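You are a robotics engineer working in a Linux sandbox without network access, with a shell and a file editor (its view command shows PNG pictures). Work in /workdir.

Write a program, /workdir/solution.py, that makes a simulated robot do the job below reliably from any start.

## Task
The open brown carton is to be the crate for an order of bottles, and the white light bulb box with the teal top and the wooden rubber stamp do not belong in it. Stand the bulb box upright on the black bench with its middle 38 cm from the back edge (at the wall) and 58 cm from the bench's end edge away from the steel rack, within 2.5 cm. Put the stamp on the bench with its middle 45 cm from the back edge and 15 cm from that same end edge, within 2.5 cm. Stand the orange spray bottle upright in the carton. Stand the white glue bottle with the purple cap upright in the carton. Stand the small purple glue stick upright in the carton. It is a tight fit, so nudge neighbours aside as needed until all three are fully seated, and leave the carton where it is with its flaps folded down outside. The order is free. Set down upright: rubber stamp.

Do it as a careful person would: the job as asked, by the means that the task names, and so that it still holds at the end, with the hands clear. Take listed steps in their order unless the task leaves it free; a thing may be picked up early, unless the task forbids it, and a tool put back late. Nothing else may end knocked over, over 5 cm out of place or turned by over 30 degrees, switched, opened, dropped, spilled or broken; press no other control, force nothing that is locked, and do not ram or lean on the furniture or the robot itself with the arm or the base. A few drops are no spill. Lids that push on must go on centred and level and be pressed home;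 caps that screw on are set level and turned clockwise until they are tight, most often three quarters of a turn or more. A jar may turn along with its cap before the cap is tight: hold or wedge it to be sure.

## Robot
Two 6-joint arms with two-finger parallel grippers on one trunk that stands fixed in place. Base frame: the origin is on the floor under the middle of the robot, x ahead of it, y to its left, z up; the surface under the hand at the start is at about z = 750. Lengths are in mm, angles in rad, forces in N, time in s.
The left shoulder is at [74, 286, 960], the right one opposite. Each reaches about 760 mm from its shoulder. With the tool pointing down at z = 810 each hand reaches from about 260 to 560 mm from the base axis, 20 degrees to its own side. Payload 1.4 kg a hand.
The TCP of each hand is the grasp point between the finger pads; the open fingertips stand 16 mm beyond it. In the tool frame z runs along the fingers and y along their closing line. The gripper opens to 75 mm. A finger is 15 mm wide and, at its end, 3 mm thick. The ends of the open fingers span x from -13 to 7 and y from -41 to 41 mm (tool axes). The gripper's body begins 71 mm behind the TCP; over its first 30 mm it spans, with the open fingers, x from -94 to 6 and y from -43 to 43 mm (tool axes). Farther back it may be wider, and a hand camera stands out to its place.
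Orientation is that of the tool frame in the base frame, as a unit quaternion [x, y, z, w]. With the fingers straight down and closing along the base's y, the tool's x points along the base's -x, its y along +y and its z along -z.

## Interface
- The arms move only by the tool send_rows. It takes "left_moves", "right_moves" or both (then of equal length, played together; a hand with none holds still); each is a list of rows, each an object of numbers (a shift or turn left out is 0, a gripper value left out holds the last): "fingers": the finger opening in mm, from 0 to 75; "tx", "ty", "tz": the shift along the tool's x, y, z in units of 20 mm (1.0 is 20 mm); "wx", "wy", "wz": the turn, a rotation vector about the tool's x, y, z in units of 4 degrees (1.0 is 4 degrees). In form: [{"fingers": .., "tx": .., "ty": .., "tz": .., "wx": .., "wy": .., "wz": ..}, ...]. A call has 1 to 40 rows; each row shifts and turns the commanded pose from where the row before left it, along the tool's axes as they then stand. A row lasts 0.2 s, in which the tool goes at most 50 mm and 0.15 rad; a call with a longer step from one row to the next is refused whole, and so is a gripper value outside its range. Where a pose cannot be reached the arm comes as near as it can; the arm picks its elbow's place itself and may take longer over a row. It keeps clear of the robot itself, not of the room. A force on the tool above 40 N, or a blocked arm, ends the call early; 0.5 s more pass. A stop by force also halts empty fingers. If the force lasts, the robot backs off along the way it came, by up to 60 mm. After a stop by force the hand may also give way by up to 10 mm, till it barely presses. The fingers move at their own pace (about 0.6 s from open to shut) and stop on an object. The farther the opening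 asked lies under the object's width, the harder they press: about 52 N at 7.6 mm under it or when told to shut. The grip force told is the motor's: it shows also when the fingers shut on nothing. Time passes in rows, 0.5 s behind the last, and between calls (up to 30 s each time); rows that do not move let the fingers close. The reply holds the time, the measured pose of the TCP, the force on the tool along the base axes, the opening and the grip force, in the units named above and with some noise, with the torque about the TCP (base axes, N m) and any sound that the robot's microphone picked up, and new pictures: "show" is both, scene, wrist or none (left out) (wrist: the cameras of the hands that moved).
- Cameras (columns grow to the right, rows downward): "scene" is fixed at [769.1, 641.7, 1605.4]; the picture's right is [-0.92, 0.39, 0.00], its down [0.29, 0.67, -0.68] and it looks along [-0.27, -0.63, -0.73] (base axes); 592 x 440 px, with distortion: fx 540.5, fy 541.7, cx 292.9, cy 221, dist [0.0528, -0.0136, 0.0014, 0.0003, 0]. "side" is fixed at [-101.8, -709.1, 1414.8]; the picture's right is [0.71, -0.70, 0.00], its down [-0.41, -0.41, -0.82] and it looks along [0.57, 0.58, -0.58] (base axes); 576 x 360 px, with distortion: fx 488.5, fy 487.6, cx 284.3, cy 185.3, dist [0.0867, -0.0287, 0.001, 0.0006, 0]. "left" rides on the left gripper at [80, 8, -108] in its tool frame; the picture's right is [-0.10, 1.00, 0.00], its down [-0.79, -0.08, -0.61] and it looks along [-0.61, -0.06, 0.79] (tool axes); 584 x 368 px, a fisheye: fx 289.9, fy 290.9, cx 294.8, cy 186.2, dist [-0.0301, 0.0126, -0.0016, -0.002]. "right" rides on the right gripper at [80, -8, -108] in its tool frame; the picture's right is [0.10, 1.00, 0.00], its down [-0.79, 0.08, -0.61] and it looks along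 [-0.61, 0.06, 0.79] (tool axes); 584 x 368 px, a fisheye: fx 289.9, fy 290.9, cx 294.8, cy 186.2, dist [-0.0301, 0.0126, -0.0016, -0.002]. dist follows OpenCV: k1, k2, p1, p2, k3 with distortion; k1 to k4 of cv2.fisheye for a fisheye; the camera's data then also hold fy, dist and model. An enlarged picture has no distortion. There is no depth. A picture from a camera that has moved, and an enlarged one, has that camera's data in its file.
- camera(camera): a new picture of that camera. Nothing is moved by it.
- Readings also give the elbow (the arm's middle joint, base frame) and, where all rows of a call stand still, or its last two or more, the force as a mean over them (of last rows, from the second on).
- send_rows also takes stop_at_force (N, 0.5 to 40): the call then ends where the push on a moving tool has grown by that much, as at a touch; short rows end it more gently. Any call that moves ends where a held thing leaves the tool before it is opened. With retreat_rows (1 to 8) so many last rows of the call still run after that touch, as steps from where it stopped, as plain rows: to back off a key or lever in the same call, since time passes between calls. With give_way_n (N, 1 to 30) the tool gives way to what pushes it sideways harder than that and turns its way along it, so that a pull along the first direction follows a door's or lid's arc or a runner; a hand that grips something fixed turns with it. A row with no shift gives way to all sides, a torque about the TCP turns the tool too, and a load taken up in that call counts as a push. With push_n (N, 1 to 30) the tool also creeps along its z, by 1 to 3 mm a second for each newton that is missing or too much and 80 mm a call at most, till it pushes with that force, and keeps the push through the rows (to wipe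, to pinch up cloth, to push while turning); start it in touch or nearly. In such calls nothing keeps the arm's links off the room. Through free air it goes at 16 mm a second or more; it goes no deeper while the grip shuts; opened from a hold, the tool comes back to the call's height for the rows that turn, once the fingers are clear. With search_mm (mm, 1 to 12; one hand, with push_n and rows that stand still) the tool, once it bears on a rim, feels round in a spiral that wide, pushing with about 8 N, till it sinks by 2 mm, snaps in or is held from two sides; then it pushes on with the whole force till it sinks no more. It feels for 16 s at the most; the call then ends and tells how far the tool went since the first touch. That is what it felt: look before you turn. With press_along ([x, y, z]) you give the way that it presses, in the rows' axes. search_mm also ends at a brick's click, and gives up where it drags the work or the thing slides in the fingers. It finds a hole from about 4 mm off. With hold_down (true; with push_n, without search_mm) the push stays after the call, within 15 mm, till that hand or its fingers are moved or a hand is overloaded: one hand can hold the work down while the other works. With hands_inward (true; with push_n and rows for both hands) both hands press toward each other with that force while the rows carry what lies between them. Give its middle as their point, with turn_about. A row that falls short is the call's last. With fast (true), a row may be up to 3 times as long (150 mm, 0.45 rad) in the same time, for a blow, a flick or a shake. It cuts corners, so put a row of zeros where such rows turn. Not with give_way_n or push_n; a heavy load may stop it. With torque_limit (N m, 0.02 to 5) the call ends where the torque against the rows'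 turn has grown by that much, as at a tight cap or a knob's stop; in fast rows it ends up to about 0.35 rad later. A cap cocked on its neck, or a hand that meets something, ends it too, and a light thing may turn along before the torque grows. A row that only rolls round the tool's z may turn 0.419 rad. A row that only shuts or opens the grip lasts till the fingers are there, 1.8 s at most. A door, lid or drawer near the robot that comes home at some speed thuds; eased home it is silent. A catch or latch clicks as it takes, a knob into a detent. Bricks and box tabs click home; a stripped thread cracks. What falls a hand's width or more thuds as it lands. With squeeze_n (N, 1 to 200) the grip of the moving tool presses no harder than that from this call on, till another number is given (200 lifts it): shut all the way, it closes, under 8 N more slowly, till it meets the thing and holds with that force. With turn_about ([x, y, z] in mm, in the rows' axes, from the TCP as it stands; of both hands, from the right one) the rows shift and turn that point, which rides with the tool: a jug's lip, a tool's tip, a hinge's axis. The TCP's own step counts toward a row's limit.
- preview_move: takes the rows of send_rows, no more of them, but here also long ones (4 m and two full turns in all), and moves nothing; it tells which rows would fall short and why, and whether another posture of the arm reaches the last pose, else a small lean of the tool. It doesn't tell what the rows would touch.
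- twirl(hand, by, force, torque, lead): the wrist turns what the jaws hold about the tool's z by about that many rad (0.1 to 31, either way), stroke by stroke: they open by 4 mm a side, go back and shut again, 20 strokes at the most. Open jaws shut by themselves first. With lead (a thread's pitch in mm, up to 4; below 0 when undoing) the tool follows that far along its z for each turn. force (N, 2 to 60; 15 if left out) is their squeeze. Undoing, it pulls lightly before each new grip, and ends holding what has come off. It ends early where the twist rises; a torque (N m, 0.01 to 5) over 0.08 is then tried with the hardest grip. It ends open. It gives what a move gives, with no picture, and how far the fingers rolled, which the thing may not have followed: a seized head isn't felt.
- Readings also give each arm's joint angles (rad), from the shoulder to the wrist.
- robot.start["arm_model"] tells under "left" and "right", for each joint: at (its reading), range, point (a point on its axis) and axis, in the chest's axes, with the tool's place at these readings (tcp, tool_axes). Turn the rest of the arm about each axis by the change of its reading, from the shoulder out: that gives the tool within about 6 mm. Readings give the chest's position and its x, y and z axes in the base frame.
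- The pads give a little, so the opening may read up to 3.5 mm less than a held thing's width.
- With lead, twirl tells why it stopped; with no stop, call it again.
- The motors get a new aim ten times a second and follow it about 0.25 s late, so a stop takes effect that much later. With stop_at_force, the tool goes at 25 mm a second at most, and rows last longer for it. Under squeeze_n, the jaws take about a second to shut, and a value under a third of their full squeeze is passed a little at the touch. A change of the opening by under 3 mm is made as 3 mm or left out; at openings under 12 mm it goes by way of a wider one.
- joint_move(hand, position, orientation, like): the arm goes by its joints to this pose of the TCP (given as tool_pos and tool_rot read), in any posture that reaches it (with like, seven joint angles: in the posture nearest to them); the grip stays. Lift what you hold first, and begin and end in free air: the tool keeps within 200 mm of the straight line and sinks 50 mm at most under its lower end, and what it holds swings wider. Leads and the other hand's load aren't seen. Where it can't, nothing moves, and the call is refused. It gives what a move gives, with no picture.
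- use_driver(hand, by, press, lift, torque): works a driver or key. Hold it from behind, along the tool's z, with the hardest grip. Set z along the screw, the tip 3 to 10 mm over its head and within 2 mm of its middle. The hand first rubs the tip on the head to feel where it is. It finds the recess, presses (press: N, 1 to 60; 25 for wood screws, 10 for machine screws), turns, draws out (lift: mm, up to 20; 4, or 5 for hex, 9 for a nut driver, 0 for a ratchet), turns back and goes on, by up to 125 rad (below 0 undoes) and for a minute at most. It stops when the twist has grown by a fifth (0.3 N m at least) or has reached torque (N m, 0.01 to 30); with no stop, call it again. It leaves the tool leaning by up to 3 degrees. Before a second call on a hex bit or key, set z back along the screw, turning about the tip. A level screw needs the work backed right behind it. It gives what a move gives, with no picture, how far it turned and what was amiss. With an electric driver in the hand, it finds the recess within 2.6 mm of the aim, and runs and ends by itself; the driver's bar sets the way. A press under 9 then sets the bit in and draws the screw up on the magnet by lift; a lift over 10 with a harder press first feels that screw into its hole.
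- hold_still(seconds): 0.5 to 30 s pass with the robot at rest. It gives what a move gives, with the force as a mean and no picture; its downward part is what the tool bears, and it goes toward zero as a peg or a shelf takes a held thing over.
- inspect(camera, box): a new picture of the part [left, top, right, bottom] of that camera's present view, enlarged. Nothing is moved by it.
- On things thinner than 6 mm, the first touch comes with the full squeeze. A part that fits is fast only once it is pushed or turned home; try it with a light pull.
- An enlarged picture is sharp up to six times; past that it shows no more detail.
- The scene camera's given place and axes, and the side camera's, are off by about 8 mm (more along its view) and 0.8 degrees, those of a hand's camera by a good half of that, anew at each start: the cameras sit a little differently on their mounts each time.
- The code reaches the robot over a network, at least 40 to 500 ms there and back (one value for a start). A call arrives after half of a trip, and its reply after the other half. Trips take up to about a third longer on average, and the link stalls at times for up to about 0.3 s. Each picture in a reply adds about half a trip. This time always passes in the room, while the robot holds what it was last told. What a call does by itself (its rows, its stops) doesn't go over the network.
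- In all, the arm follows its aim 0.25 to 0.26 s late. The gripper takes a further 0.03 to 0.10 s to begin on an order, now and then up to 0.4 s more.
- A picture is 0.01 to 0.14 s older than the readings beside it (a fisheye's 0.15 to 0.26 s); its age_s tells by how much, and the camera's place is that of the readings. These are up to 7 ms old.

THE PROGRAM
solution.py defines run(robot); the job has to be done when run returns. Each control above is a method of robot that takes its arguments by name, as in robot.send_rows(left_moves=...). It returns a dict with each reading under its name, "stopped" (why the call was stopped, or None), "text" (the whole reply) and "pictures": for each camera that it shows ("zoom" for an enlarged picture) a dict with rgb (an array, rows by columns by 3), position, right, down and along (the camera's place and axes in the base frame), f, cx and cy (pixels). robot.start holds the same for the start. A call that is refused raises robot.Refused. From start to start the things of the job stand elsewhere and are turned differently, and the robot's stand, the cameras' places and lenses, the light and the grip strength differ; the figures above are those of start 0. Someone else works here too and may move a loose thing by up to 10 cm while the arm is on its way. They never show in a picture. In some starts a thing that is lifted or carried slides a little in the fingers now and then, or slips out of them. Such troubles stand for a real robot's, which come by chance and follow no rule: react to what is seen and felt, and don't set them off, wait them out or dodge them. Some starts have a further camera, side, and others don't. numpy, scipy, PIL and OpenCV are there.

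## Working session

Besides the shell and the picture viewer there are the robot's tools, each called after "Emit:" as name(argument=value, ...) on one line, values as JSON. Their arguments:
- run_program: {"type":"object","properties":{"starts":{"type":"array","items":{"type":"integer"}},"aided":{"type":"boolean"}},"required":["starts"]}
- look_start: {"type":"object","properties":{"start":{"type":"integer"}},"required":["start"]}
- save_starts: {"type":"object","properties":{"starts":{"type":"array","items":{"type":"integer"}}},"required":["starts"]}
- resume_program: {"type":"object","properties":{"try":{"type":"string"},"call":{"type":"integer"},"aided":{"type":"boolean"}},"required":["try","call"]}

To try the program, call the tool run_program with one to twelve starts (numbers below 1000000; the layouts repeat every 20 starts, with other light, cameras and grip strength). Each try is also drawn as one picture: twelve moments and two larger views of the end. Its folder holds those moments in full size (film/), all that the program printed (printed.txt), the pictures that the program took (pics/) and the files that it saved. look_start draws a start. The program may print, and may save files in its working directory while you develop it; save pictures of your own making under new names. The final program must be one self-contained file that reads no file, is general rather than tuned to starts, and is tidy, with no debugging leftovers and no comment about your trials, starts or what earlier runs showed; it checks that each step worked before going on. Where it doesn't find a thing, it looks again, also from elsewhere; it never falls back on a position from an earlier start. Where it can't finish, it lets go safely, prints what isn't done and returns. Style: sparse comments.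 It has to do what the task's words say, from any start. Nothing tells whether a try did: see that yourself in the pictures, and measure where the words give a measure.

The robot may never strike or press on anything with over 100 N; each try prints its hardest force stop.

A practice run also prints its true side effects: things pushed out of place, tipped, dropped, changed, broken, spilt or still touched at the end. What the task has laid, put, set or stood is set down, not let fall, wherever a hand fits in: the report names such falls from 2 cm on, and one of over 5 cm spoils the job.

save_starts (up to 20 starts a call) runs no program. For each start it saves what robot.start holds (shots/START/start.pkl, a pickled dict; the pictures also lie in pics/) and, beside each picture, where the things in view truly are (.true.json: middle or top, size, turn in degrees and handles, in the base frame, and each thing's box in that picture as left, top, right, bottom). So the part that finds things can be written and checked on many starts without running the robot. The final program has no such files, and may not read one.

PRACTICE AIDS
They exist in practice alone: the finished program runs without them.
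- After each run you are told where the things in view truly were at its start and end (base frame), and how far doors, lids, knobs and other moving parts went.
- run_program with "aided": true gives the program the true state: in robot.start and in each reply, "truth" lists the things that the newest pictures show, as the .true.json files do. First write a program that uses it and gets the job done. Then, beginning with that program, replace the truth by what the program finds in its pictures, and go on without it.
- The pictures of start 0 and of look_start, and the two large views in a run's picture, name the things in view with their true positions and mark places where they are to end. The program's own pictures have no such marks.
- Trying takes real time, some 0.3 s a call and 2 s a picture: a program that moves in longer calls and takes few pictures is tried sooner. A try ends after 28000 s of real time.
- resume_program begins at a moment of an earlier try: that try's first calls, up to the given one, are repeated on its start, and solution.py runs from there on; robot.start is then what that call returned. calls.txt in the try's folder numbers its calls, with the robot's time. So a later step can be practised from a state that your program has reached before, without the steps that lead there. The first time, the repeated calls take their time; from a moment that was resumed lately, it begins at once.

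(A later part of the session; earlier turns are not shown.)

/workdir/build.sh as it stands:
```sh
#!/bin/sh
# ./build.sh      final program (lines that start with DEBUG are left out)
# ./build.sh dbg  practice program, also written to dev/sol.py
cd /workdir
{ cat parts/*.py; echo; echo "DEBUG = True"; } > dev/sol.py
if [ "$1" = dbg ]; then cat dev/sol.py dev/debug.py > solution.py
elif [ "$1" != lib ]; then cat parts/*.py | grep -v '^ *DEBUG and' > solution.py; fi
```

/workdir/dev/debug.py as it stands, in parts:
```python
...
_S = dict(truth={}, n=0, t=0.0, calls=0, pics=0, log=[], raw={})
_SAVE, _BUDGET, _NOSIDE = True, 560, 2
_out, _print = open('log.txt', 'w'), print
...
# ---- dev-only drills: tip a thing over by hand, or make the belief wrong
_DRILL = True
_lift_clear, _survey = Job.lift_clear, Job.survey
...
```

Emit:
run_program(starts=[20461,31783,45005,58210,73331,102714,250976,388137,471229,615466,777018,934573])

```text
start 20461: the program ran to its end; ended at 705 s after 246 calls; force stops 0; side effects: order carton was pushed out of place; picture: runs/017_start20461/film.png
truly, at the start (base frame, mm): light bulb box middle [402.0, 22.0, 808.0], turned -90.0 degrees; black bench top top [710.0, 40.0, 750.0], turned -90.0 degrees; rubber stamp middle [451.0, 71.0, 792.0], turned -90.0 degrees; small spray bottle middle [320.0, 239.0, 862.0], turned 166.0 degrees; glue bottle middle [376.0, -227.0, 837.0], turned -126.0 degrees; glue stick middle [478.0, -126.0, 798.0], turned -12.0 degrees; small spray bottle trigger middle [350.0, 232.0, 930.0], turned to -0.0 degrees (shut 0.0, open 20.0); order carton left flap middle [389.0, 91.0, 846.0], turned to 255.0 degrees (shut 0.0, open 125.0); order carton front flap middle [364.0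, -16.0, 843.0], turned to 255.0 degrees (shut 0.0, open 125.0); order carton back flap middle [496.0, 116.0, 843.0], turned to 255.0 degrees (shut 0.0, open 125.0); order carton middle [430.0, 50.0, 810.0], turned -45.0 degrees; order carton right flap middle [471.0, 9.0, 846.0], turned to 255.0 degrees (shut 0.0, open 125.0); sponge middle [540.0, -415.0, 766.0]
truly, at the end (base frame, mm): light bulb box middle [620.0, -125.0, 805.0], turned -150.0 degrees; black bench top top [710.0, 40.0, 750.0], turned -90.0 degrees; rubber stamp middle [412.0, -109.0, 792.0], turned -60.0 degrees; small spray bottle middle [320.0, 239.0, 862.0], turned 166.0 degrees; glue bottle middle [379.0, -264.0, 837.0], turned 180.0 degrees; glue stick middle [485.0, -129.0, 800.0], turned -11.0 degrees; small spray bottle trigger middle [350.0, 232.0, 930.0], turned to -0.0 degrees (shut 0.0, open 20.0); order carton front flap middle [384.0, -237.0, 842.0], turned to 262.0 degrees (shut 0.0, open 125.0); order carton left flap middle [347.0, -137.0, 846.0], turned to 255.1 degrees (shut 0.0, open 125.0); order carton right flap middle [461.0, -162.0, 846.0], turned to 255.5 degrees (shut 0.0, open 125.0); order carton middle [404.0, -149.0, 810.0], turned -13.0 degrees; order carton back flap middle [424.0, -61.0, 842.0], turned to 262.0 degrees (shut 0.0, open 125.0); sponge middle [540.0, -415.0, 766.0]
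truly, parts that move: small spray bottle trigger turns from 0 (shut) to 20 (open) degrees: -0 at the start, -0 to -0 on the way, -0 at the end; order carton left flap turns from 0 (shut) to 125 (open) degrees: 255 at the start, 255 to 255.1 on the way, 255.1 at the end; order carton front flap turns from 0 (shut) to 125 (open) degrees: 255 at the start, 255 to 262 on the way, 262 at the end; order carton back flap turns from 0 (shut) to 125 (open) degrees: 255 at the start, 255 to 262 on the way, 262 at the end; order carton right flap turns from 0 (shut) to 125 (open) degrees: 255 at the start, 255 to 255.5 on the way, 255.5 at the end; tape dispenser hub spring slides from 0 (shut) to 3 (open) mm: 1.1 at the start, 1.1 to 1.1 on the way, 1.1 at the end
Trouble: the rubber stamp has moved.
Trouble: the rubber stamp has moved.
Trouble: the rubber stamp has moved.
Trouble: the rubber stamp has moved.
Trouble: the rubber stamp has moved.
Trouble: stopped in row 10 (left hand): the arm was blocked (hand on something outside); the commanded pose is now the measured one.
Trouble: the hand was held up.
Trouble: stopped in row 8 (right hand): the held thing left the tool; the commanded pose is now the measured one.
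Not in place: rubber stamp, glue stick, glue bottle, spray bottle.

start 31783: the program ran to its end; ended at 559 s after 338 calls; force stops 0; side effects: none; picture: runs/017_start31783/film.png
truly, at the start (base frame, mm): light bulb box middle [402.0, -28.0, 808.0], turned -90.0 degrees; black bench top top [710.0, -10.0, 750.0], turned -90.0 degrees; rubber stamp middle [451.0, 21.0, 792.0], turned -90.0 degrees; small spray bottle middle [313.0, 172.0, 862.0], turned 170.0 degrees; order carton top [430.0, 0.0, 754.0], turned -45.0 degrees; glue bottle middle [311.0, -154.0, 837.0], turned 14.0 degrees; glue stick middle [463.0, -353.0, 798.0], turned -166.0 degrees; order carton front flap middle [364.0, -66.0, 843.0], turned to 255.0 degrees (shut 0.0, open 125.0); order carton right flap middle [471.0, -41.0, 846.0], turned to 255.0 degrees (shut 0.0, open 125.0); order carton left flap middle [389.0, 41.0, 846.0], turned to 255.0 degrees (shut 0.0, open 125.0); order carton middle [430.0, 0.0, 810.0], turned -45.0 degrees; small spray bottle trigger middle [344.0, 167.0, 930.0], turned to -0.0 degrees (shut 0.0, open 20.0); order carton back flap middle [496.0, 66.0, 843.0], turned to 255.0 degrees (shut 0.0, open 125.0)
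truly, at the end (base frame, mm): light bulb box middle [621.0, -175.0, 805.0], turned -73.0 degrees; black bench top top [710.0, -10.0, 750.0], turned -90.0 degrees; rubber stamp middle [547.0, 252.0, 789.0], turned -59.0 degrees; small spray bottle middle [407.0, -33.0, 866.0], turned 105.0 degrees; glue bottle middle [462.0, 38.0, 841.0], turned -29.0 degrees; glue stick middle [455.0, -11.0, 802.0], turned -161.0 degrees; small spray bottle trigger middle [415.0, -62.0, 934.0], turned to -0.0 degrees (shut 0.0, open 20.0); order carton front flap middle [364.0, -66.0, 843.0], turned to 255.0 degrees (shut 0.0, open 125.0); order carton left flap middle [389.0, 41.0, 846.0], turned to 255.0 degrees (shut 0.0, open 125.0); sponge middle [540.0, -465.0, 766.0]
truly, parts that move: order carton front flap turns from 0 (shut) to 125 (open) degrees: 255 at the start, 255 to 255 on the way, 255 at the end; order carton right flap turns from 0 (shut) to 125 (open) degrees: 255 at the start, 255 to 255 on the way, 255 at the end; order carton left flap turns from 0 (shut) to 125 (open) degrees: 255 at the start, 255 to 255 on the way, 255 at the end; small spray bottle trigger turns from 0 (shut) to 20 (open) degrees: -0 at the start, -0 to -0 on the way, -0 at the end; order carton back flap turns from 0 (shut) to 125 (open) degrees: 255 at the start, 255 to 255 on the way, 255 at the end; tape dispenser hub spring slides from 0 (shut) to 3 (open) mm: 1.1 at the start, 1.1 to 1.1 on the way, 1.1 at the end; tape dispenser guard turns from 10 (shut) to 80 (open) degrees: 0 at the start, 0 to 0 on the way, 0 at the end; tape dispenser roller turns from 0 (shut) to 360 (open) degrees: -0 at the start, -0 to -0 on the way, -0 at the end
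All done.

start 45005: the program ran to its end; ended at 546 s after 296 calls; force stops 0; side effects: none; picture: runs/017_start45005/film.png
truly, at the start (base frame, mm): light bulb box middle [352.0, -78.0, 808.0], turned -90.0 degrees; black bench top top [660.0, -60.0, 750.0], turned -90.0 degrees; rubber stamp middle [401.0, -29.0, 792.0], turned -90.0 degrees; small spray bottle middle [391.0, 158.0, 862.0], turned -128.0 degrees; glue bottle middle [335.0, -353.0, 837.0], turned -63.0 degrees; glue stick middle [470.0, -419.0, 798.0], turned 23.0 degrees; order carton left flap middle [339.0, -9.0, 846.0], turned to 255.0 degrees (shut 0.0, open 125.0); order carton front flap middle [314.0, -116.0, 843.0], turned to 255.0 degrees (shut 0.0, open 125.0); order carton middle [380.0, -50.0, 810.0], turned -45.0 degrees; order carton back flap middle [446.0, 16.0, 843.0], turned to 255.0 degrees (shut 0.0, open 125.0); order carton right flap middle [421.0, -91.0, 846.0], turned to 255.0 degrees (shut 0.0, open 125.0); small spray bottle trigger middle [410.0, 182.0, 930.0], turned to -0.0 degrees (shut 0.0, open 20.0); sponge middle [490.0, -515.0, 766.0]
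truly, at the end (base frame, mm): light bulb box middle [559.0, -229.0, 805.0], turned -165.0 degrees; black bench top top [660.0, -60.0, 750.0], turned -90.0 degrees; rubber stamp middle [496.0, 200.0, 789.0], turned -148.0 degrees; small spray bottle middle [413.0, -21.0, 866.0], turned -180.0 degrees; glue bottle middle [347.0, -77.0, 841.0], turned -74.0 degrees; glue stick middle [392.0, -72.0, 802.0], turned -78.0 degrees; order carton front flap middle [315.0, -116.0, 843.0], turned to 255.0 degrees (shut 0.0, open 125.0); order carton right flap middle [421.0, -91.0, 846.0], turned to 255.0 degrees (shut 0.0, open 125.0); small spray bottle trigger middle [443.0, -21.0, 934.0], turned to -0.0 degrees (shut 0.0, open 20.0); sponge middle [490.0, -515.0, 766.0]; order carton left flap middle [339.0, -9.0, 846.0], turned to 255.0 degrees (shut 0.0, open 125.0); order carton middle [380.0, -50.0, 810.0], turned -45.0 degrees
truly, parts that move: order carton left flap turns from 0 (shut) to 125 (open) degrees: 255 at the start, 255 to 255 on the way, 255 at the end; order carton front flap turns from 0 (shut) to 125 (open) degrees: 255 at the start, 255 to 255 on the way, 255 at the end; order carton back flap turns from 0 (shut) to 125 (open) degrees: 255 at the start, 255 to 255 on the way, 255 at the end; order carton right flap turns from 0 (shut) to 125 (open) degrees: 255 at the start, 255 to 255 on the way, 255 at the end; small spray bottle trigger turns from 0 (shut) to 20 (open) degrees: -0 at the start, -0 to -0 on the way, -0 at the end; tape dispenser guard turns from 10 (shut) to 80 (open) degrees: 0 at the start, 0 to 0 on the way, 0 at the end; tape dispenser hub spring slides from 0 (shut) to 3 (open) mm: 1.1 at the start, 1.1 to 1.1 on the way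, 1.1 at the end
All done.

start 58210: the program ran to its end; ended at 585 s after 337 calls; force stops 0; side effects: none; picture: runs/017_start58210/film.png
truly, at the start (base frame, mm): light bulb box middle [352.0, -28.0, 808.0], turned -90.0 degrees; black bench top top [660.0, -10.0, 750.0], turned -90.0 degrees; rubber stamp middle [401.0, 21.0, 792.0], turned -90.0 degrees; small spray bottle middle [368.0, 186.0, 862.0], turned 67.0 degrees; glue bottle middle [250.0, -317.0, 837.0], turned -136.0 degrees; glue stick middle [429.0, -303.0, 798.0], turned 31.0 degrees; small spray bottle trigger middle [356.0, 158.0, 930.0], turned to -0.0 degrees (shut 0.0, open 20.0); order carton left flap middle [339.0, 41.0, 846.0], turned to 255.0 degrees (shut 0.0, open 125.0); order carton front flap middle [314.0, -66.0, 843.0], turned to 255.0 degrees (shut 0.0, open 125.0); order carton right flap middle [421.0, -41.0, 846.0], turned to 255.0 degrees (shut 0.0, open 125.0); order carton middle [380.0, 0.0, 810.0], turned -45.0 degrees; order carton back flap middle [446.0, 66.0, 843.0], turned to 255.0 degrees (shut 0.0, open 125.0); sponge middle [490.0, -465.0, 766.0]
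truly, at the end (base frame, mm): light bulb box middle [565.0, -178.0, 805.0], turned -75.0 degrees; black bench top top [660.0, -10.0, 750.0], turned -90.0 degrees; rubber stamp middle [499.0, 250.0, 789.0], turned -76.0 degrees; small spray bottle middle [350.0, -27.0, 866.0], turned 0.0 degrees; order carton top [380.0, 0.0, 754.0], turned -45.0 degrees; glue bottle middle [415.0, 35.0, 841.0], turned -44.0 degrees; glue stick middle [362.0, 23.0, 802.0], turned -68.0 degrees; small spray bottle trigger middle [319.0, -27.0, 934.0], turned to -0.0 degrees (shut 0.0, open 20.0); order carton front flap middle [314.0, -66.0, 843.0], turned to 255.0 degrees (shut 0.0, open 125.0); sponge middle [490.0, -465.0, 766.0]; order carton left flap middle [339.0, 41.0, 846.0], turned to 255.0 degrees (shut 0.0, open 125.0); order carton right flap middle [421.0, -41.0, 846.0], turned to 255.0 degrees (shut 0.0, open 125.0); order carton back flap middle [446.0, 66.0, 843.0], turned to 255.0 degrees (shut 0.0, open 125.0)
truly, parts that move: small spray bottle trigger turns from 0 (shut) to 20 (open) degrees: -0 at the start, -0 to -0 on the way, -0 at the end; order carton left flap turns from 0 (shut) to 125 (open) degrees: 255 at the start, 255 to 255 on the way, 255 at the end; order carton front flap turns from 0 (shut) to 125 (open) degrees: 255 at the start, 255 to 255 on the way, 255 at the end; order carton right flap turns from 0 (shut) to 125 (open) degrees: 255 at the start, 255 to 255 on the way, 255 at the end; order carton back flap turns from 0 (shut) to 125 (open) degrees: 255 at the start, 255 to 255 on the way, 255 at the end; tape dispenser guard turns from 10 (shut) to 80 (open) degrees: 0 at the start, 0 to 0 on the way, 0 at the end; tape dispenser hub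 spring slides from 0 (shut) to 3 (open) mm: 1.1 at the start, 1.1 to 1.1 on the way, 1.1 at the end; tape dispenser roller turns from 0 (shut) to 360 (open) degrees: -0 at the start, -0 to -0 on the way, -0 at the end
All done.

start 73331: the program ran to its end; ended at 466 s after 296 calls; force stops 0; side effects: none; picture: runs/017_start73331/film.png
truly, at the start (base frame, mm): light bulb box middle [352.0, 22.0, 808.0], turned -90.0 degrees; black bench top top [660.0, 40.0, 750.0], turned -90.0 degrees; rubber stamp middle [401.0, 71.0, 792.0], turned -90.0 degrees; small spray bottle middle [401.0, 244.0, 862.0], turned -34.0 degrees; glue bottle middle [392.0, -284.0, 837.0], turned -167.0 degrees; glue stick middle [412.0, -107.0, 798.0], turned -59.0 degrees; order carton left flap middle [339.0, 91.0, 846.0], turned to 255.0 degrees (shut 0.0, open 125.0); order carton front flap middle [314.0, -16.0, 843.0], turned to 255.0 degrees (shut 0.0, open 125.0); small spray bottle trigger middle [375.0, 261.0, 930.0], turned to -0.0 degrees (shut 0.0, open 20.0); order carton back flap middle [446.0, 116.0, 843.0], turned to 255.0 degrees (shut 0.0, open 125.0); order carton right flap middle [421.0, 9.0, 846.0], turned to 255.0 degrees (shut 0.0, open 125.0); order carton middle [380.0, 50.0, 810.0], turned -45.0 degrees; sponge middle [490.0, -415.0, 766.0]
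truly, at the end (base frame, mm): light bulb box middle [567.0, -129.0, 805.0], turned -165.0 degrees; black bench top top [660.0, 40.0, 750.0], turned -90.0 degrees; rubber stamp middle [502.0, 300.0, 789.0], turned -76.0 degrees; small spray bottle middle [402.0, 80.0, 866.0], turned -15.0 degrees; glue bottle middle [349.0, 17.0, 841.0], turned -75.0 degrees; glue stick middle [396.0, 28.0, 802.0], turned -41.0 degrees; small spray bottle trigger middle [372.0, 88.0, 934.0], turned to -0.0 degrees (shut 0.0, open 20.0); order carton left flap middle [338.0, 90.0, 846.0], turned to 255.0 degrees (shut 0.0, open 125.0); sponge middle [490.0, -415.0, 766.0]; order carton back flap middle [445.0, 115.0, 843.0], turned to 255.0 degrees (shut 0.0, open 125.0); order carton front flap middle [313.0, -17.0, 843.0], turned to 255.0 degrees (shut 0.0, open 125.0)
truly, parts that move: order carton left flap turns from 0 (shut) to 125 (open) degrees: 255 at the start, 255 to 255 on the way, 255 at the end; order carton front flap turns from 0 (shut) to 125 (open) degrees: 255 at the start, 255 to 255 on the way, 255 at the end; small spray bottle trigger turns from 0 (shut) to 20 (open) degrees: -0 at the start, -0 to -0 on the way, -0 at the end; order carton back flap turns from 0 (shut) to 125 (open) degrees: 255 at the start, 255 to 255 on the way, 255 at the end; order carton right flap turns from 0 (shut) to 125 (open) degrees: 255 at the start, 255 to 255 on the way, 255 at the end; tape dispenser hub spring slides from 0 (shut) to 3 (open) mm: 1.1 at the start, 1.1 to 1.1 on the way, 1.1 at the end; tape dispenser guard turns from 10 (shut) to 80 (open) degrees: 0 at the start, 0 to 0 on the way, 0 at the end
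All done.

start 102714: the program ran to its end; ended at 683 s after 375 calls; force stops 0; side effects: none; picture: runs/017_start102714/film.png
truly, at the start (base frame, mm): light bulb box middle [402.0, -28.0, 808.0], turned -90.0 degrees; black bench top top [710.0, -10.0, 750.0], turned -90.0 degrees; rubber stamp middle [451.0, 21.0, 792.0], turned -90.0 degrees; small spray bottle middle [317.0, 258.0, 862.0], turned 161.0 degrees; order carton top [430.0, 0.0, 754.0], turned -45.0 degrees; glue bottle middle [286.0, -220.0, 837.0], turned -61.0 degrees; glue stick middle [489.0, -163.0, 798.0], turned -74.0 degrees; order carton left flap middle [389.0, 41.0, 846.0], turned to 255.0 degrees (shut 0.0, open 125.0); small spray bottle trigger middle [346.0, 249.0, 930.0], turned to -0.0 degrees (shut 0.0, open 20.0); order carton front flap middle [364.0, -66.0, 843.0], turned to 255.0 degrees (shut 0.0, open 125.0); order carton back flap middle [496.0, 66.0, 843.0], turned to 255.0 degrees (shut 0.0, open 125.0); order carton middle [430.0, 0.0, 810.0], turned -45.0 degrees; order carton right flap middle [471.0, -41.0, 846.0], turned to 255.0 degrees (shut 0.0, open 125.0); sponge middle [540.0, -465.0, 766.0]
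truly, at the end (base frame, mm): light bulb box middle [616.0, -182.0, 805.0], turned -75.0 degrees; black bench top top [710.0, -10.0, 750.0], turned -90.0 degrees; rubber stamp middle [553.0, 249.0, 789.0], turned -76.0 degrees; small spray bottle middle [465.0, 27.0, 866.0], turned -180.0 degrees; glue bottle middle [397.0, -29.0, 841.0], turned -75.0 degrees; glue stick middle [442.0, -27.0, 802.0], turned -106.0 degrees; order carton front flap middle [364.0, -66.0, 843.0], turned to 255.0 degrees (shut 0.0, open 125.0); order carton left flap middle [389.0, 41.0, 846.0], turned to 255.0 degrees (shut 0.0, open 125.0); sponge middle [540.0, -465.0, 766.0]; order carton right flap middle [471.0, -41.0, 846.0], turned to 255.0 degrees (shut 0.0, open 125.0)
truly, parts that move: order carton left flap turns from 0 (shut) to 125 (open) degrees: 255 at the start, 255 to 255 on the way, 255 at the end; small spray bottle trigger turns from 0 (shut) to 20 (open) degrees: -0 at the start, -0 to -0 on the way, -0 at the end; order carton front flap turns from 0 (shut) to 125 (open) degrees: 255 at the start, 255 to 255 on the way, 255 at the end; order carton back flap turns from 0 (shut) to 125 (open) degrees: 255 at the start, 255 to 255 on the way, 255 at the end; order carton right flap turns from 0 (shut) to 125 (open) degrees: 255 at the start, 255 to 255 on the way, 255 at the end; tape dispenser hub spring slides from 0 (shut) to 3 (open) mm: 1.1 at the start, 1.1 to 1.1 on the way, 1.1 at the end; tape dispenser guard turns from 10 (shut) to 80 (open) degrees: 0 at the start, 0 to 0 on the way, 0 at the end
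Trouble: stopped in row 6 (right hand): the held thing left the tool; the commanded pose is now the measured one.
Trouble: the glue stick has moved.
All done.

start 250976: the program ran to its end; ended at 516 s after 290 calls; force stops 0; side effects: none; picture: runs/017_start250976/film.png
truly, at the start (base frame, mm): light bulb box middle [402.0, -128.0, 808.0], turned -90.0 degrees; black bench top top [710.0, -110.0, 750.0], turned -90.0 degrees; rubber stamp middle [451.0, -79.0, 792.0], turned -90.0 degrees; small spray bottle middle [282.0, 157.0, 862.0], turned 166.0 degrees; glue bottle middle [372.0, -270.0, 837.0], turned 30.0 degrees; glue stick middle [482.0, -249.0, 798.0], turned -28.0 degrees; small spray bottle trigger middle [312.0, 149.0, 930.0], turned to -0.0 degrees (shut 0.0, open 20.0); order carton front flap middle [364.0, -166.0, 843.0], turned to 255.0 degrees (shut 0.0, open 125.0); order carton left flap middle [389.0, -59.0, 846.0], turned to 255.0 degrees (shut 0.0, open 125.0); order carton right flap middle [471.0, -141.0, 846.0], turned to 255.0 degrees (shut 0.0, open 125.0); order carton back flap middle [496.0, -34.0, 843.0], turned to 255.0 degrees (shut 0.0, open 125.0); order carton middle [430.0, -100.0, 810.0], turned -45.0 degrees
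truly, at the end (base frame, mm): light bulb box middle [617.0, -278.0, 805.0], turned -90.0 degrees; black bench top top [710.0, -110.0, 750.0], turned -90.0 degrees; rubber stamp middle [552.0, 150.0, 789.0], turned -61.0 degrees; small spray bottle middle [468.0, -76.0, 866.0], turned 135.0 degrees; glue bottle middle [397.0, -122.0, 841.0], turned 90.0 degrees; glue stick middle [443.0, -122.0, 802.0], turned -160.0 degrees; order carton front flap middle [365.0, -166.0, 843.0], turned to 255.0 degrees (shut 0.0, open 125.0); small spray bottle trigger middle [490.0, -98.0, 934.0], turned to -0.0 degrees (shut 0.0, open 20.0); order carton right flap middle [472.0, -141.0, 846.0], turned to 255.0 degrees (shut 0.0, open 125.0); order carton left flap middle [389.0, -59.0, 846.0], turned to 255.0 degrees (shut 0.0, open 125.0); order carton middle [430.0, -100.0, 810.0], turned -45.0 degrees
truly, parts that move: small spray bottle trigger turns from 0 (shut) to 20 (open) degrees: -0 at the start, -0 to -0 on the way, -0 at the end; order carton front flap turns from 0 (shut) to 125 (open) degrees: 255 at the start, 255 to 255 on the way, 255 at the end; order carton left flap turns from 0 (shut) to 125 (open) degrees: 255 at the start, 255 to 255 on the way, 255 at the end; order carton right flap turns from 0 (shut) to 125 (open) degrees: 255 at the start, 255 to 255 on the way, 255 at the end; order carton back flap turns from 0 (shut) to 125 (open) degrees: 255 at the start, 255 to 255 on the way, 255 at the end; tape dispenser hub spring slides from 0 (shut) to 3 (open) mm: 1.1 at the start, 1.1 to 1.1 on the way, 1.1 at the end; tape dispenser guard turns from 10 (shut) to 80 (open) degrees: 0 at the start, 0 to 0 on the way, 0 at the end
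All done.

start 388137: the program ran to its end; ended at 570 s after 326 calls; force stops 0; side effects: none; picture: runs/017_start388137/film.png
truly, at the start (base frame, mm): light bulb box middle [402.0, 22.0, 808.0], turned -90.0 degrees; black bench top top [710.0, 40.0, 750.0], turned -90.0 degrees; rubber stamp middle [451.0, 71.0, 792.0], turned -90.0 degrees; small spray bottle middle [369.0, 286.0, 862.0], turned 31.0 degrees; glue bottle middle [256.0, -130.0, 837.0], turned -112.0 degrees; glue stick middle [552.0, -146.0, 798.0], turned -103.0 degrees; order carton front flap middle [364.0, -16.0, 843.0], turned to 255.0 degrees (shut 0.0, open 125.0); small spray bottle trigger middle [342.0, 270.0, 930.0], turned to -0.0 degrees (shut 0.0, open 20.0); order carton left flap middle [389.0, 91.0, 846.0], turned to 255.0 degrees (shut 0.0, open 125.0); order carton right flap middle [471.0, 9.0, 846.0], turned to 255.0 degrees (shut 0.0, open 125.0); order carton middle [430.0, 50.0, 810.0], turned -45.0 degrees; order carton back flap middle [496.0, 116.0, 843.0], turned to 255.0 degrees (shut 0.0, open 125.0); sponge middle [540.0, -415.0, 766.0]
truly, at the end (base frame, mm): light bulb box middle [620.0, -124.0, 805.0], turned -164.0 degrees; black bench top top [710.0, 40.0, 750.0], turned -90.0 degrees; rubber stamp middle [550.0, 305.0, 789.0], turned -14.0 degrees; small spray bottle middle [392.0, 25.0, 866.0], turned -15.0 degrees; glue bottle middle [461.0, 84.0, 841.0], turned -60.0 degrees; glue stick middle [418.0, 72.0, 802.0], turned 24.0 degrees; small spray bottle trigger middle [362.0, 33.0, 934.0], turned to -0.0 degrees (shut 0.0, open 20.0); order carton left flap middle [389.0, 91.0, 846.0], turned to 255.0 degrees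 (shut 0.0, open 125.0); order carton back flap middle [496.0, 116.0, 843.0], turned to 255.0 degrees (shut 0.0, open 125.0); order carton front flap middle [364.0, -16.0, 843.0], turned to 255.0 degrees (shut 0.0, open 125.0); sponge middle [540.0, -415.0, 766.0]
truly, parts that move: order carton front flap turns from 0 (shut) to 125 (open) degrees: 255 at the start, 255 to 255 on the way, 255 at the end; small spray bottle trigger turns from 0 (shut) to 20 (open) degrees: -0 at the start, -0 to -0 on the way, -0 at the end; order carton left flap turns from 0 (shut) to 125 (open) degrees: 255 at the start, 255 to 255 on the way, 255 at the end; order carton right flap turns from 0 (shut) to 125 (open) degrees: 255 at the start, 255 to 255 on the way, 255 at the end; order carton back flap turns from 0 (shut) to 125 (open) degrees: 255 at the start, 255 to 255 on the way, 255 at the end; tape dispenser hub spring slides from 0 (shut) to 3 (open) mm: 1.1 at the start, 1.1 to 1.1 on the way, 1.1 at the end; tape dispenser guard turns from 10 (shut) to 80 (open) degrees: 0 at the start, 0 to 0 on the way, 0 at the end
Trouble: stopped in row 10 (left hand): the held thing left the tool; the commanded pose is now the measured one.
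Trouble: stopped in row 7 (right hand): the held thing left the tool; the commanded pose is now the measured one.
All done.

start 471229: the program ran to its end; ended at 623 s after 387 calls; force stops 0; side effects: none; picture: runs/017_start471229/film.png
truly, at the start (base frame, mm): light bulb box middle [502.0, -78.0, 808.0], turned -90.0 degrees; black bench top top [810.0, -60.0, 750.0], turned -90.0 degrees; rubber stamp middle [551.0, -29.0, 792.0], turned -90.0 degrees; small spray bottle middle [457.0, 148.0, 862.0], turned -66.0 degrees; glue bottle middle [426.0, -308.0, 837.0], turned 144.0 degrees; glue stick middle [743.0, -291.0, 798.0], turned -148.0 degrees; small spray bottle trigger middle [444.0, 176.0, 930.0], turned to -0.0 degrees (shut 0.0, open 20.0); order carton front flap middle [464.0, -116.0, 843.0], turned to 255.0 degrees (shut 0.0, open 125.0); order carton left flap middle [489.0, -9.0, 846.0], turned to 255.0 degrees (shut 0.0, open 125.0); order carton right flap middle [571.0, -91.0, 846.0], turned to 255.0 degrees (shut 0.0, open 125.0); order carton middle [530.0, -50.0, 810.0], turned -45.0 degrees; order carton back flap middle [596.0, 16.0, 843.0], turned to 255.0 degrees (shut 0.0, open 125.0)
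truly, at the end (base frame, mm): light bulb box middle [717.0, -229.0, 805.0], turned -180.0 degrees; black bench top top [810.0, -60.0, 750.0], turned -90.0 degrees; rubber stamp middle [652.0, 199.0, 789.0], turned 151.0 degrees; small spray bottle middle [551.0, -21.0, 866.0], turned -15.0 degrees; glue bottle middle [498.0, -78.0, 841.0], turned 105.0 degrees; glue stick middle [544.0, -72.0, 802.0], turned 153.0 degrees; order carton front flap middle [464.0, -116.0, 843.0], turned to 255.0 degrees (shut 0.0, open 125.0)
truly, parts that move: small spray bottle trigger turns from 0 (shut) to 20 (open) degrees: -0 at the start, -0 to -0 on the way, -0 at the end; order carton front flap turns from 0 (shut) to 125 (open) degrees: 255 at the start, 255 to 255 on the way, 255 at the end; order carton left flap turns from 0 (shut) to 125 (open) degrees: 255 at the start, 255 to 255 on the way, 255 at the end; order carton right flap turns from 0 (shut) to 125 (open) degrees: 255 at the start, 255 to 255 on the way, 255 at the end; order carton back flap turns from 0 (shut) to 125 (open) degrees: 255 at the start, 255 to 255 on the way, 255 at the end; tape dispenser hub spring slides from 0 (shut) to 3 (open) mm: 1.1 at the start, 1.1 to 1.1 on the way, 1.1 at the end; tape dispenser guard turns from 10 (shut) to 80 (open) degrees: 0 at the start, 0 to 0 on the way, 0 at the end
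All done.

start 615466: the program ran to its end; ended at 615 s after 341 calls; force stops 0; side effects: none; picture: runs/017_start615466/film.png
truly, at the start (base frame, mm): light bulb box middle [452.0, 22.0, 808.0], turned -90.0 degrees; black bench top top [760.0, 40.0, 750.0], turned -90.0 degrees; rubber stamp middle [501.0, 71.0, 792.0], turned -90.0 degrees; small spray bottle middle [417.0, 294.0, 862.0], turned -84.0 degrees; glue bottle middle [341.0, -243.0, 837.0], turned 177.0 degrees; glue stick middle [684.0, -242.0, 798.0], turned -90.0 degrees; order carton front flap middle [414.0, -16.0, 843.0], turned to 255.0 degrees (shut 0.0, open 125.0); order carton left flap middle [439.0, 91.0, 846.0], turned to 255.0 degrees (shut 0.0, open 125.0); small spray bottle trigger middle [414.0, 325.0, 930.0], turned to -0.0 degrees (shut 0.0, open 20.0); order carton right flap middle [521.0, 9.0, 846.0], turned to 255.0 degrees (shut 0.0, open 125.0); order carton middle [480.0, 50.0, 810.0], turned -45.0 degrees; order carton back flap middle [546.0, 116.0, 843.0], turned to 255.0 degrees (shut 0.0, open 125.0)
truly, at the end (base frame, mm): light bulb box middle [674.0, -131.0, 805.0], turned -165.0 degrees; black bench top top [760.0, 40.0, 750.0], turned -90.0 degrees; rubber stamp middle [608.0, 298.0, 789.0], turned -75.0 degrees; small spray bottle middle [513.0, 79.0, 866.0], turned -180.0 degrees; glue bottle middle [449.0, 9.0, 841.0], turned 136.0 degrees; glue stick middle [490.0, 30.0, 802.0], turned -138.0 degrees; order carton left flap middle [439.0, 91.0, 846.0], turned to 255.0 degrees (shut 0.0, open 125.0); small spray bottle trigger middle [544.0, 80.0, 934.0], turned to -0.0 degrees (shut 0.0, open 20.0)
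truly, parts that move: order carton front flap turns from 0 (shut) to 125 (open) degrees: 255 at the start, 255 to 255 on the way, 255 at the end; order carton left flap turns from 0 (shut) to 125 (open) degrees: 255 at the start, 255 to 255 on the way, 255 at the end; small spray bottle trigger turns from 0 (shut) to 20 (open) degrees: -0 at the start, -0 to -0 on the way, -0 at the end; order carton right flap turns from 0 (shut) to 125 (open) degrees: 255 at the start, 255 to 255 on the way, 255 at the end; order carton back flap turns from 0 (shut) to 125 (open) degrees: 255 at the start, 255 to 255 on the way, 255 at the end; tape dispenser hub spring slides from 0 (shut) to 3 (open) mm: 1.1 at the start, 1.1 to 1.1 on the way, 1.1 at the end; tape dispenser guard turns from 10 (shut) to 80 (open) degrees: 0 at the start, 0 to 0 on the way, 0 at the end
All done.

start 777018: the program ran to its end; ended at 690 s after 396 calls; force stops 0; side effects: none; picture: runs/017_start777018/film.png
truly, at the start (base frame, mm): light bulb box middle [502.0, -28.0, 808.0], turned -90.0 degrees; black bench top top [810.0, -10.0, 750.0], turned -90.0 degrees; rubber stamp middle [551.0, 21.0, 792.0], turned -90.0 degrees; small spray bottle middle [361.0, 273.0, 862.0], turned -116.0 degrees; glue bottle middle [504.0, -284.0, 837.0], turned -177.0 degrees; glue stick middle [572.0, -143.0, 798.0], turned -20.0 degrees; order carton front flap middle [464.0, -66.0, 843.0], turned to 255.0 degrees (shut 0.0, open 125.0); small spray bottle trigger middle [374.0, 300.0, 930.0], turned to -0.0 degrees (shut 0.0, open 20.0); order carton left flap middle [489.0, 41.0, 846.0], turned to 255.0 degrees (shut 0.0, open 125.0); order carton right flap middle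 [571.0, -41.0, 846.0], turned to 255.0 degrees (shut 0.0, open 125.0); order carton middle [530.0, 0.0, 810.0], turned -45.0 degrees; order carton back flap middle [596.0, 66.0, 843.0], turned to 255.0 degrees (shut 0.0, open 125.0)
truly, at the end (base frame, mm): light bulb box middle [725.0, -176.0, 805.0], turned -75.0 degrees; black bench top top [810.0, -10.0, 750.0], turned -90.0 degrees; rubber stamp middle [656.0, 253.0, 789.0], turned -1.0 degrees; small spray bottle middle [568.0, 21.0, 866.0], turned 165.0 degrees; glue bottle middle [498.0, -28.0, 841.0], turned -75.0 degrees; glue stick middle [546.0, -25.0, 802.0], turned -8.0 degrees; order carton front flap middle [464.0, -65.0, 843.0], turned to 255.0 degrees (shut 0.0, open 125.0)
truly, parts that move: order carton front flap turns from 0 (shut) to 125 (open) degrees: 255 at the start, 255 to 255 on the way, 255 at the end; small spray bottle trigger turns from 0 (shut) to 20 (open) degrees: -0 at the start, -0 to -0 on the way, -0 at the end; order carton left flap turns from 0 (shut) to 125 (open) degrees: 255 at the start, 255 to 255 on the way, 255 at the end; order carton right flap turns from 0 (shut) to 125 (open) degrees: 255 at the start, 255 to 255 on the way, 255 at the end; order carton back flap turns from 0 (shut) to 125 (open) degrees: 255 at the start, 255 to 255 on the way, 255 at the end; tape dispenser hub spring slides from 0 (shut) to 3 (open) mm: 1.1 at the start, 1.1 to 1.1 on the way, 1.1 at the end; top bench pedestal drawer slides from 0 (shut) to 335 (open) mm: 0 at the start, 0 to 0 on the way, 0 at the end; tape dispenser guard turns from 10 (shut) to 80 (open) degrees: 0 at the start, 0 to 0 on the way, 0 at the end
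All done.

start 934573: the program ran to its end; ended at 946 s after 442 calls; force stops 0; side effects: spray tipped; picture: runs/017_start934573/film.png
truly, at the start (base frame, mm): light bulb box middle [452.0, -128.0, 808.0], turned -90.0 degrees; black bench top top [760.0, -110.0, 750.0], turned -90.0 degrees; rubber stamp middle [501.0, -79.0, 792.0], turned -90.0 degrees; small spray bottle middle [462.0, 205.0, 862.0], turned -78.0 degrees; glue bottle middle [412.0, -248.0, 837.0], turned 5.0 degrees; glue stick middle [607.0, -471.0, 798.0], turned 83.0 degrees; order carton front flap middle [414.0, -166.0, 843.0], turned to 255.0 degrees (shut 0.0, open 125.0); order carton left flap middle [439.0, -59.0, 846.0], turned to 255.0 degrees (shut 0.0, open 125.0); small spray bottle trigger middle [456.0, 235.0, 930.0], turned to -0.0 degrees (shut 0.0, open 20.0); order carton right flap middle [521.0, -141.0, 846.0], turned to 255.0 degrees (shut 0.0, open 125.0); order carton middle [480.0, -100.0, 810.0], turned -45.0 degrees; order carton back flap middle [546.0, -34.0, 843.0], turned to 255.0 degrees (shut 0.0, open 125.0)
truly, at the end (base frame, mm): light bulb box middle [676.0, -278.0, 805.0], turned 90.0 degrees; black bench top top [760.0, -110.0, 750.0], turned -90.0 degrees; rubber stamp middle [603.0, 149.0, 789.0], turned -30.0 degrees; small spray bottle middle [471.0, 134.0, 799.0], turned 95.0 degrees; order carton top [466.0, -104.0, 754.0], turned -44.0 degrees; glue bottle middle [432.0, -128.0, 841.0], turned -90.0 degrees; glue stick middle [522.0, -91.0, 801.0], turned -91.0 degrees; order carton front flap middle [401.0, -170.0, 843.0], turned to 255.0 degrees (shut 0.0, open 125.0); order carton right flap middle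 [507.0, -144.0, 846.0], turned to 254.9 degrees (shut 0.0, open 125.0); order carton left flap middle [424.0, -63.0, 846.0], turned to 255.0 degrees (shut 0.0, open 125.0); small spray bottle trigger middle [477.0, 66.0, 829.0], turned to -0.0 degrees (shut 0.0, open 20.0); order carton middle [466.0, -104.0, 810.0], turned -44.0 degrees
truly, parts that move: order carton front flap turns from 0 (shut) to 125 (open) degrees: 255 at the start, 255 to 255 on the way, 255 at the end; order carton left flap turns from 0 (shut) to 125 (open) degrees: 255 at the start, 255 to 255 on the way, 255 at the end; small spray bottle trigger turns from 0 (shut) to 20 (open) degrees: -0 at the start, -0 to -0 on the way, -0 at the end; order carton right flap turns from 0 (shut) to 125 (open) degrees: 255 at the start, 254.9 to 255 on the way, 254.9 at the end; order carton back flap turns from 0 (shut) to 125 (open) degrees: 255 at the start, 255 to 255 on the way, 255 at the end; tape dispenser hub spring slides from 0 (shut) to 3 (open) mm: 1.1 at the start, 1.1 to 1.1 on the way, 1.1 at the end; tape dispenser guard turns from 10 (shut) to 80 (open) degrees: 0 at the start, 0 to 0 on the way, 0 at the end
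Trouble: stopped in row 8 (right hand): the held thing left the tool; the commanded pose is now the measured one.
Not in place: glue stick, spray bottle.
```

View /workdir/runs/017_start20461/film.png

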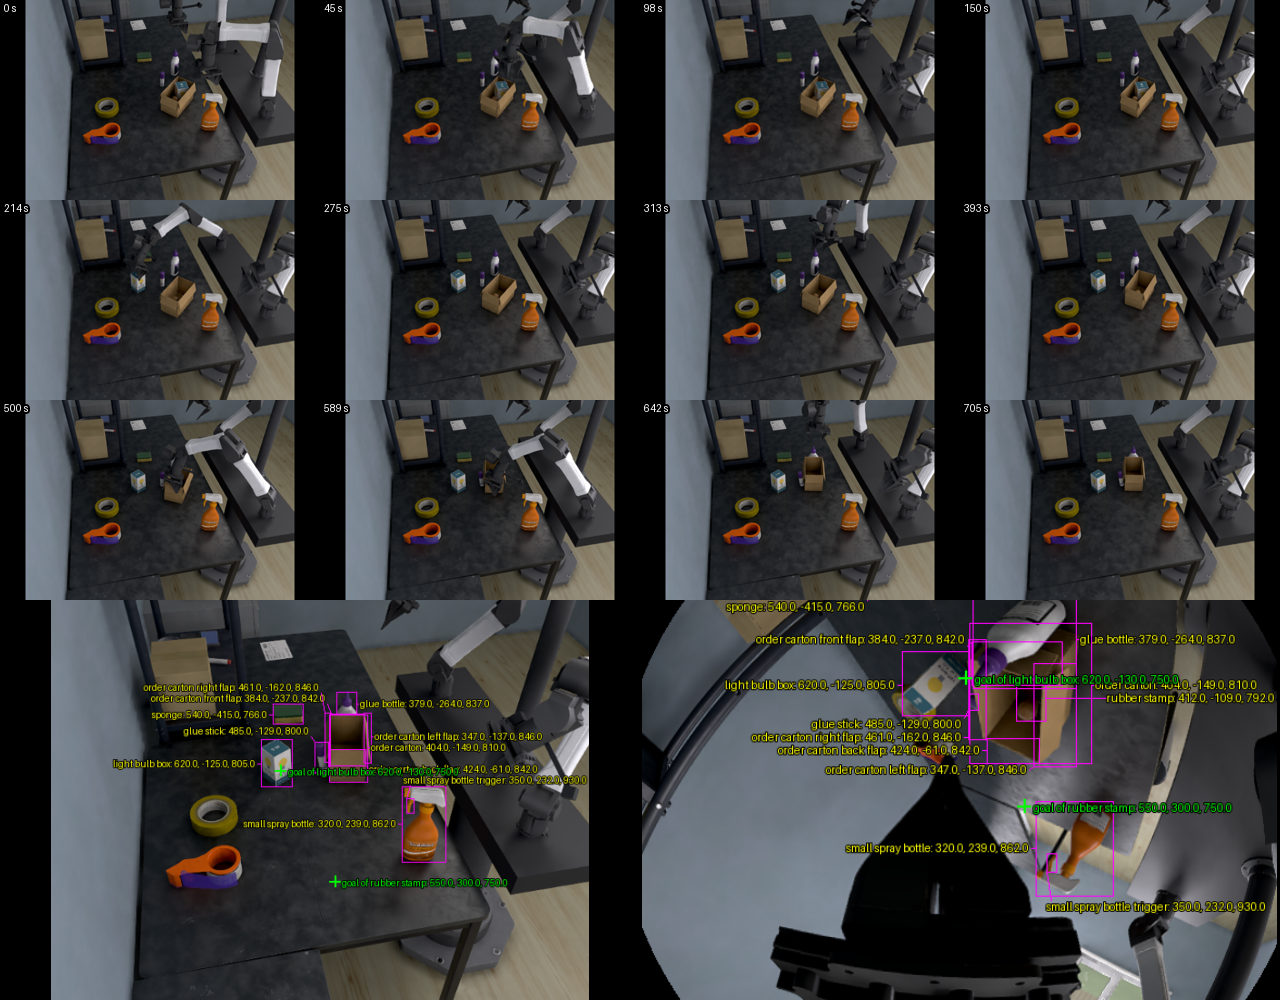

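View /workdir/runs/017_start934573/film.png

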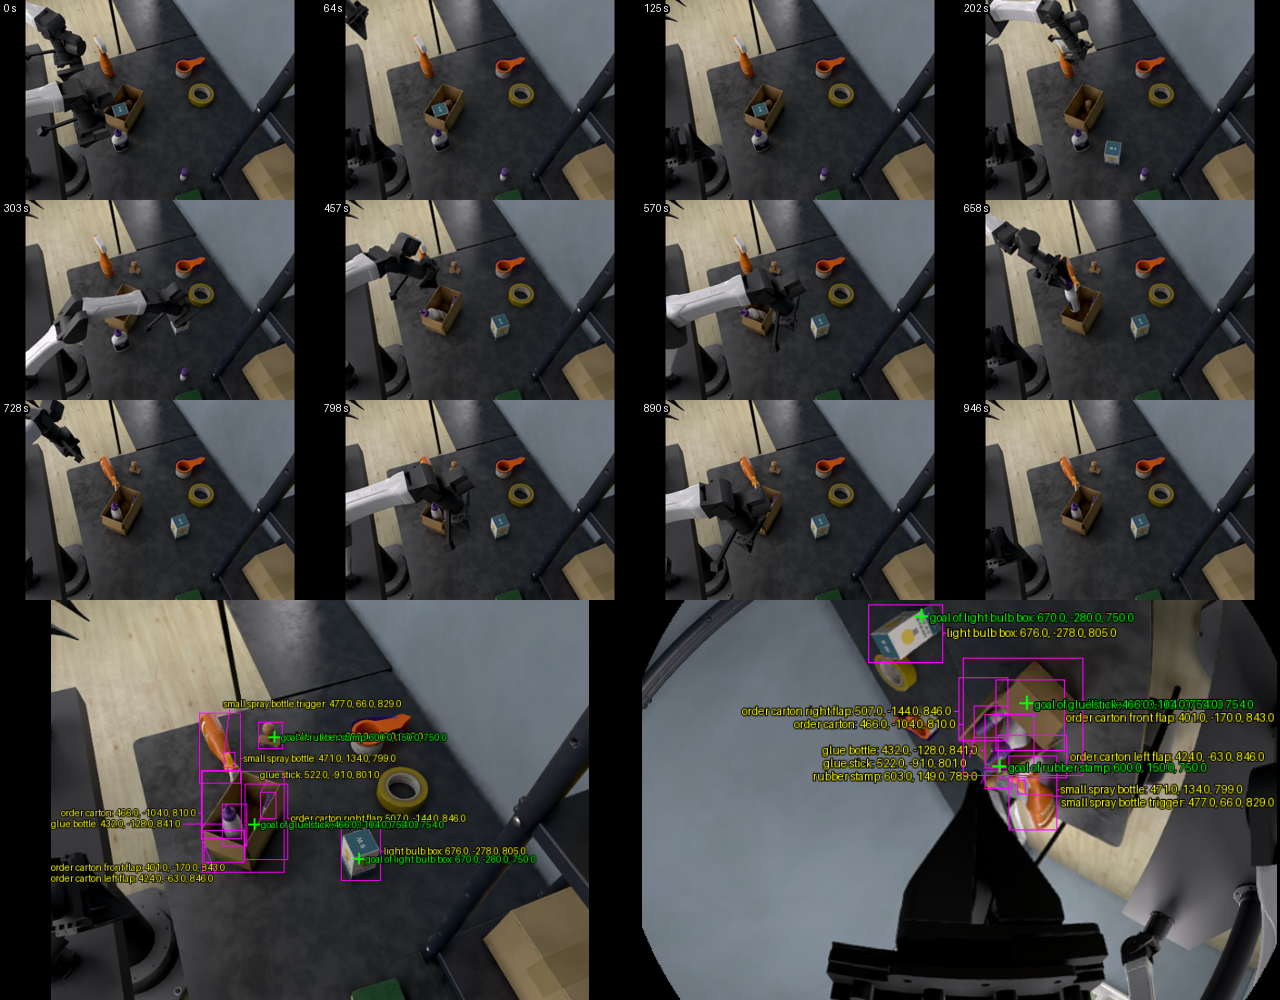

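```bash
cd /workdir && sed -i 's/^_DRILL = True/_DRILL = False/; s/^_SAVE, _BUDGET, _NOSIDE = True, 560, 2/_SAVE, _BUDGET, _NOSIDE = True, 560, 0/' dev/debug.py && ./build.sh dbg
```

```text
(no output)
```

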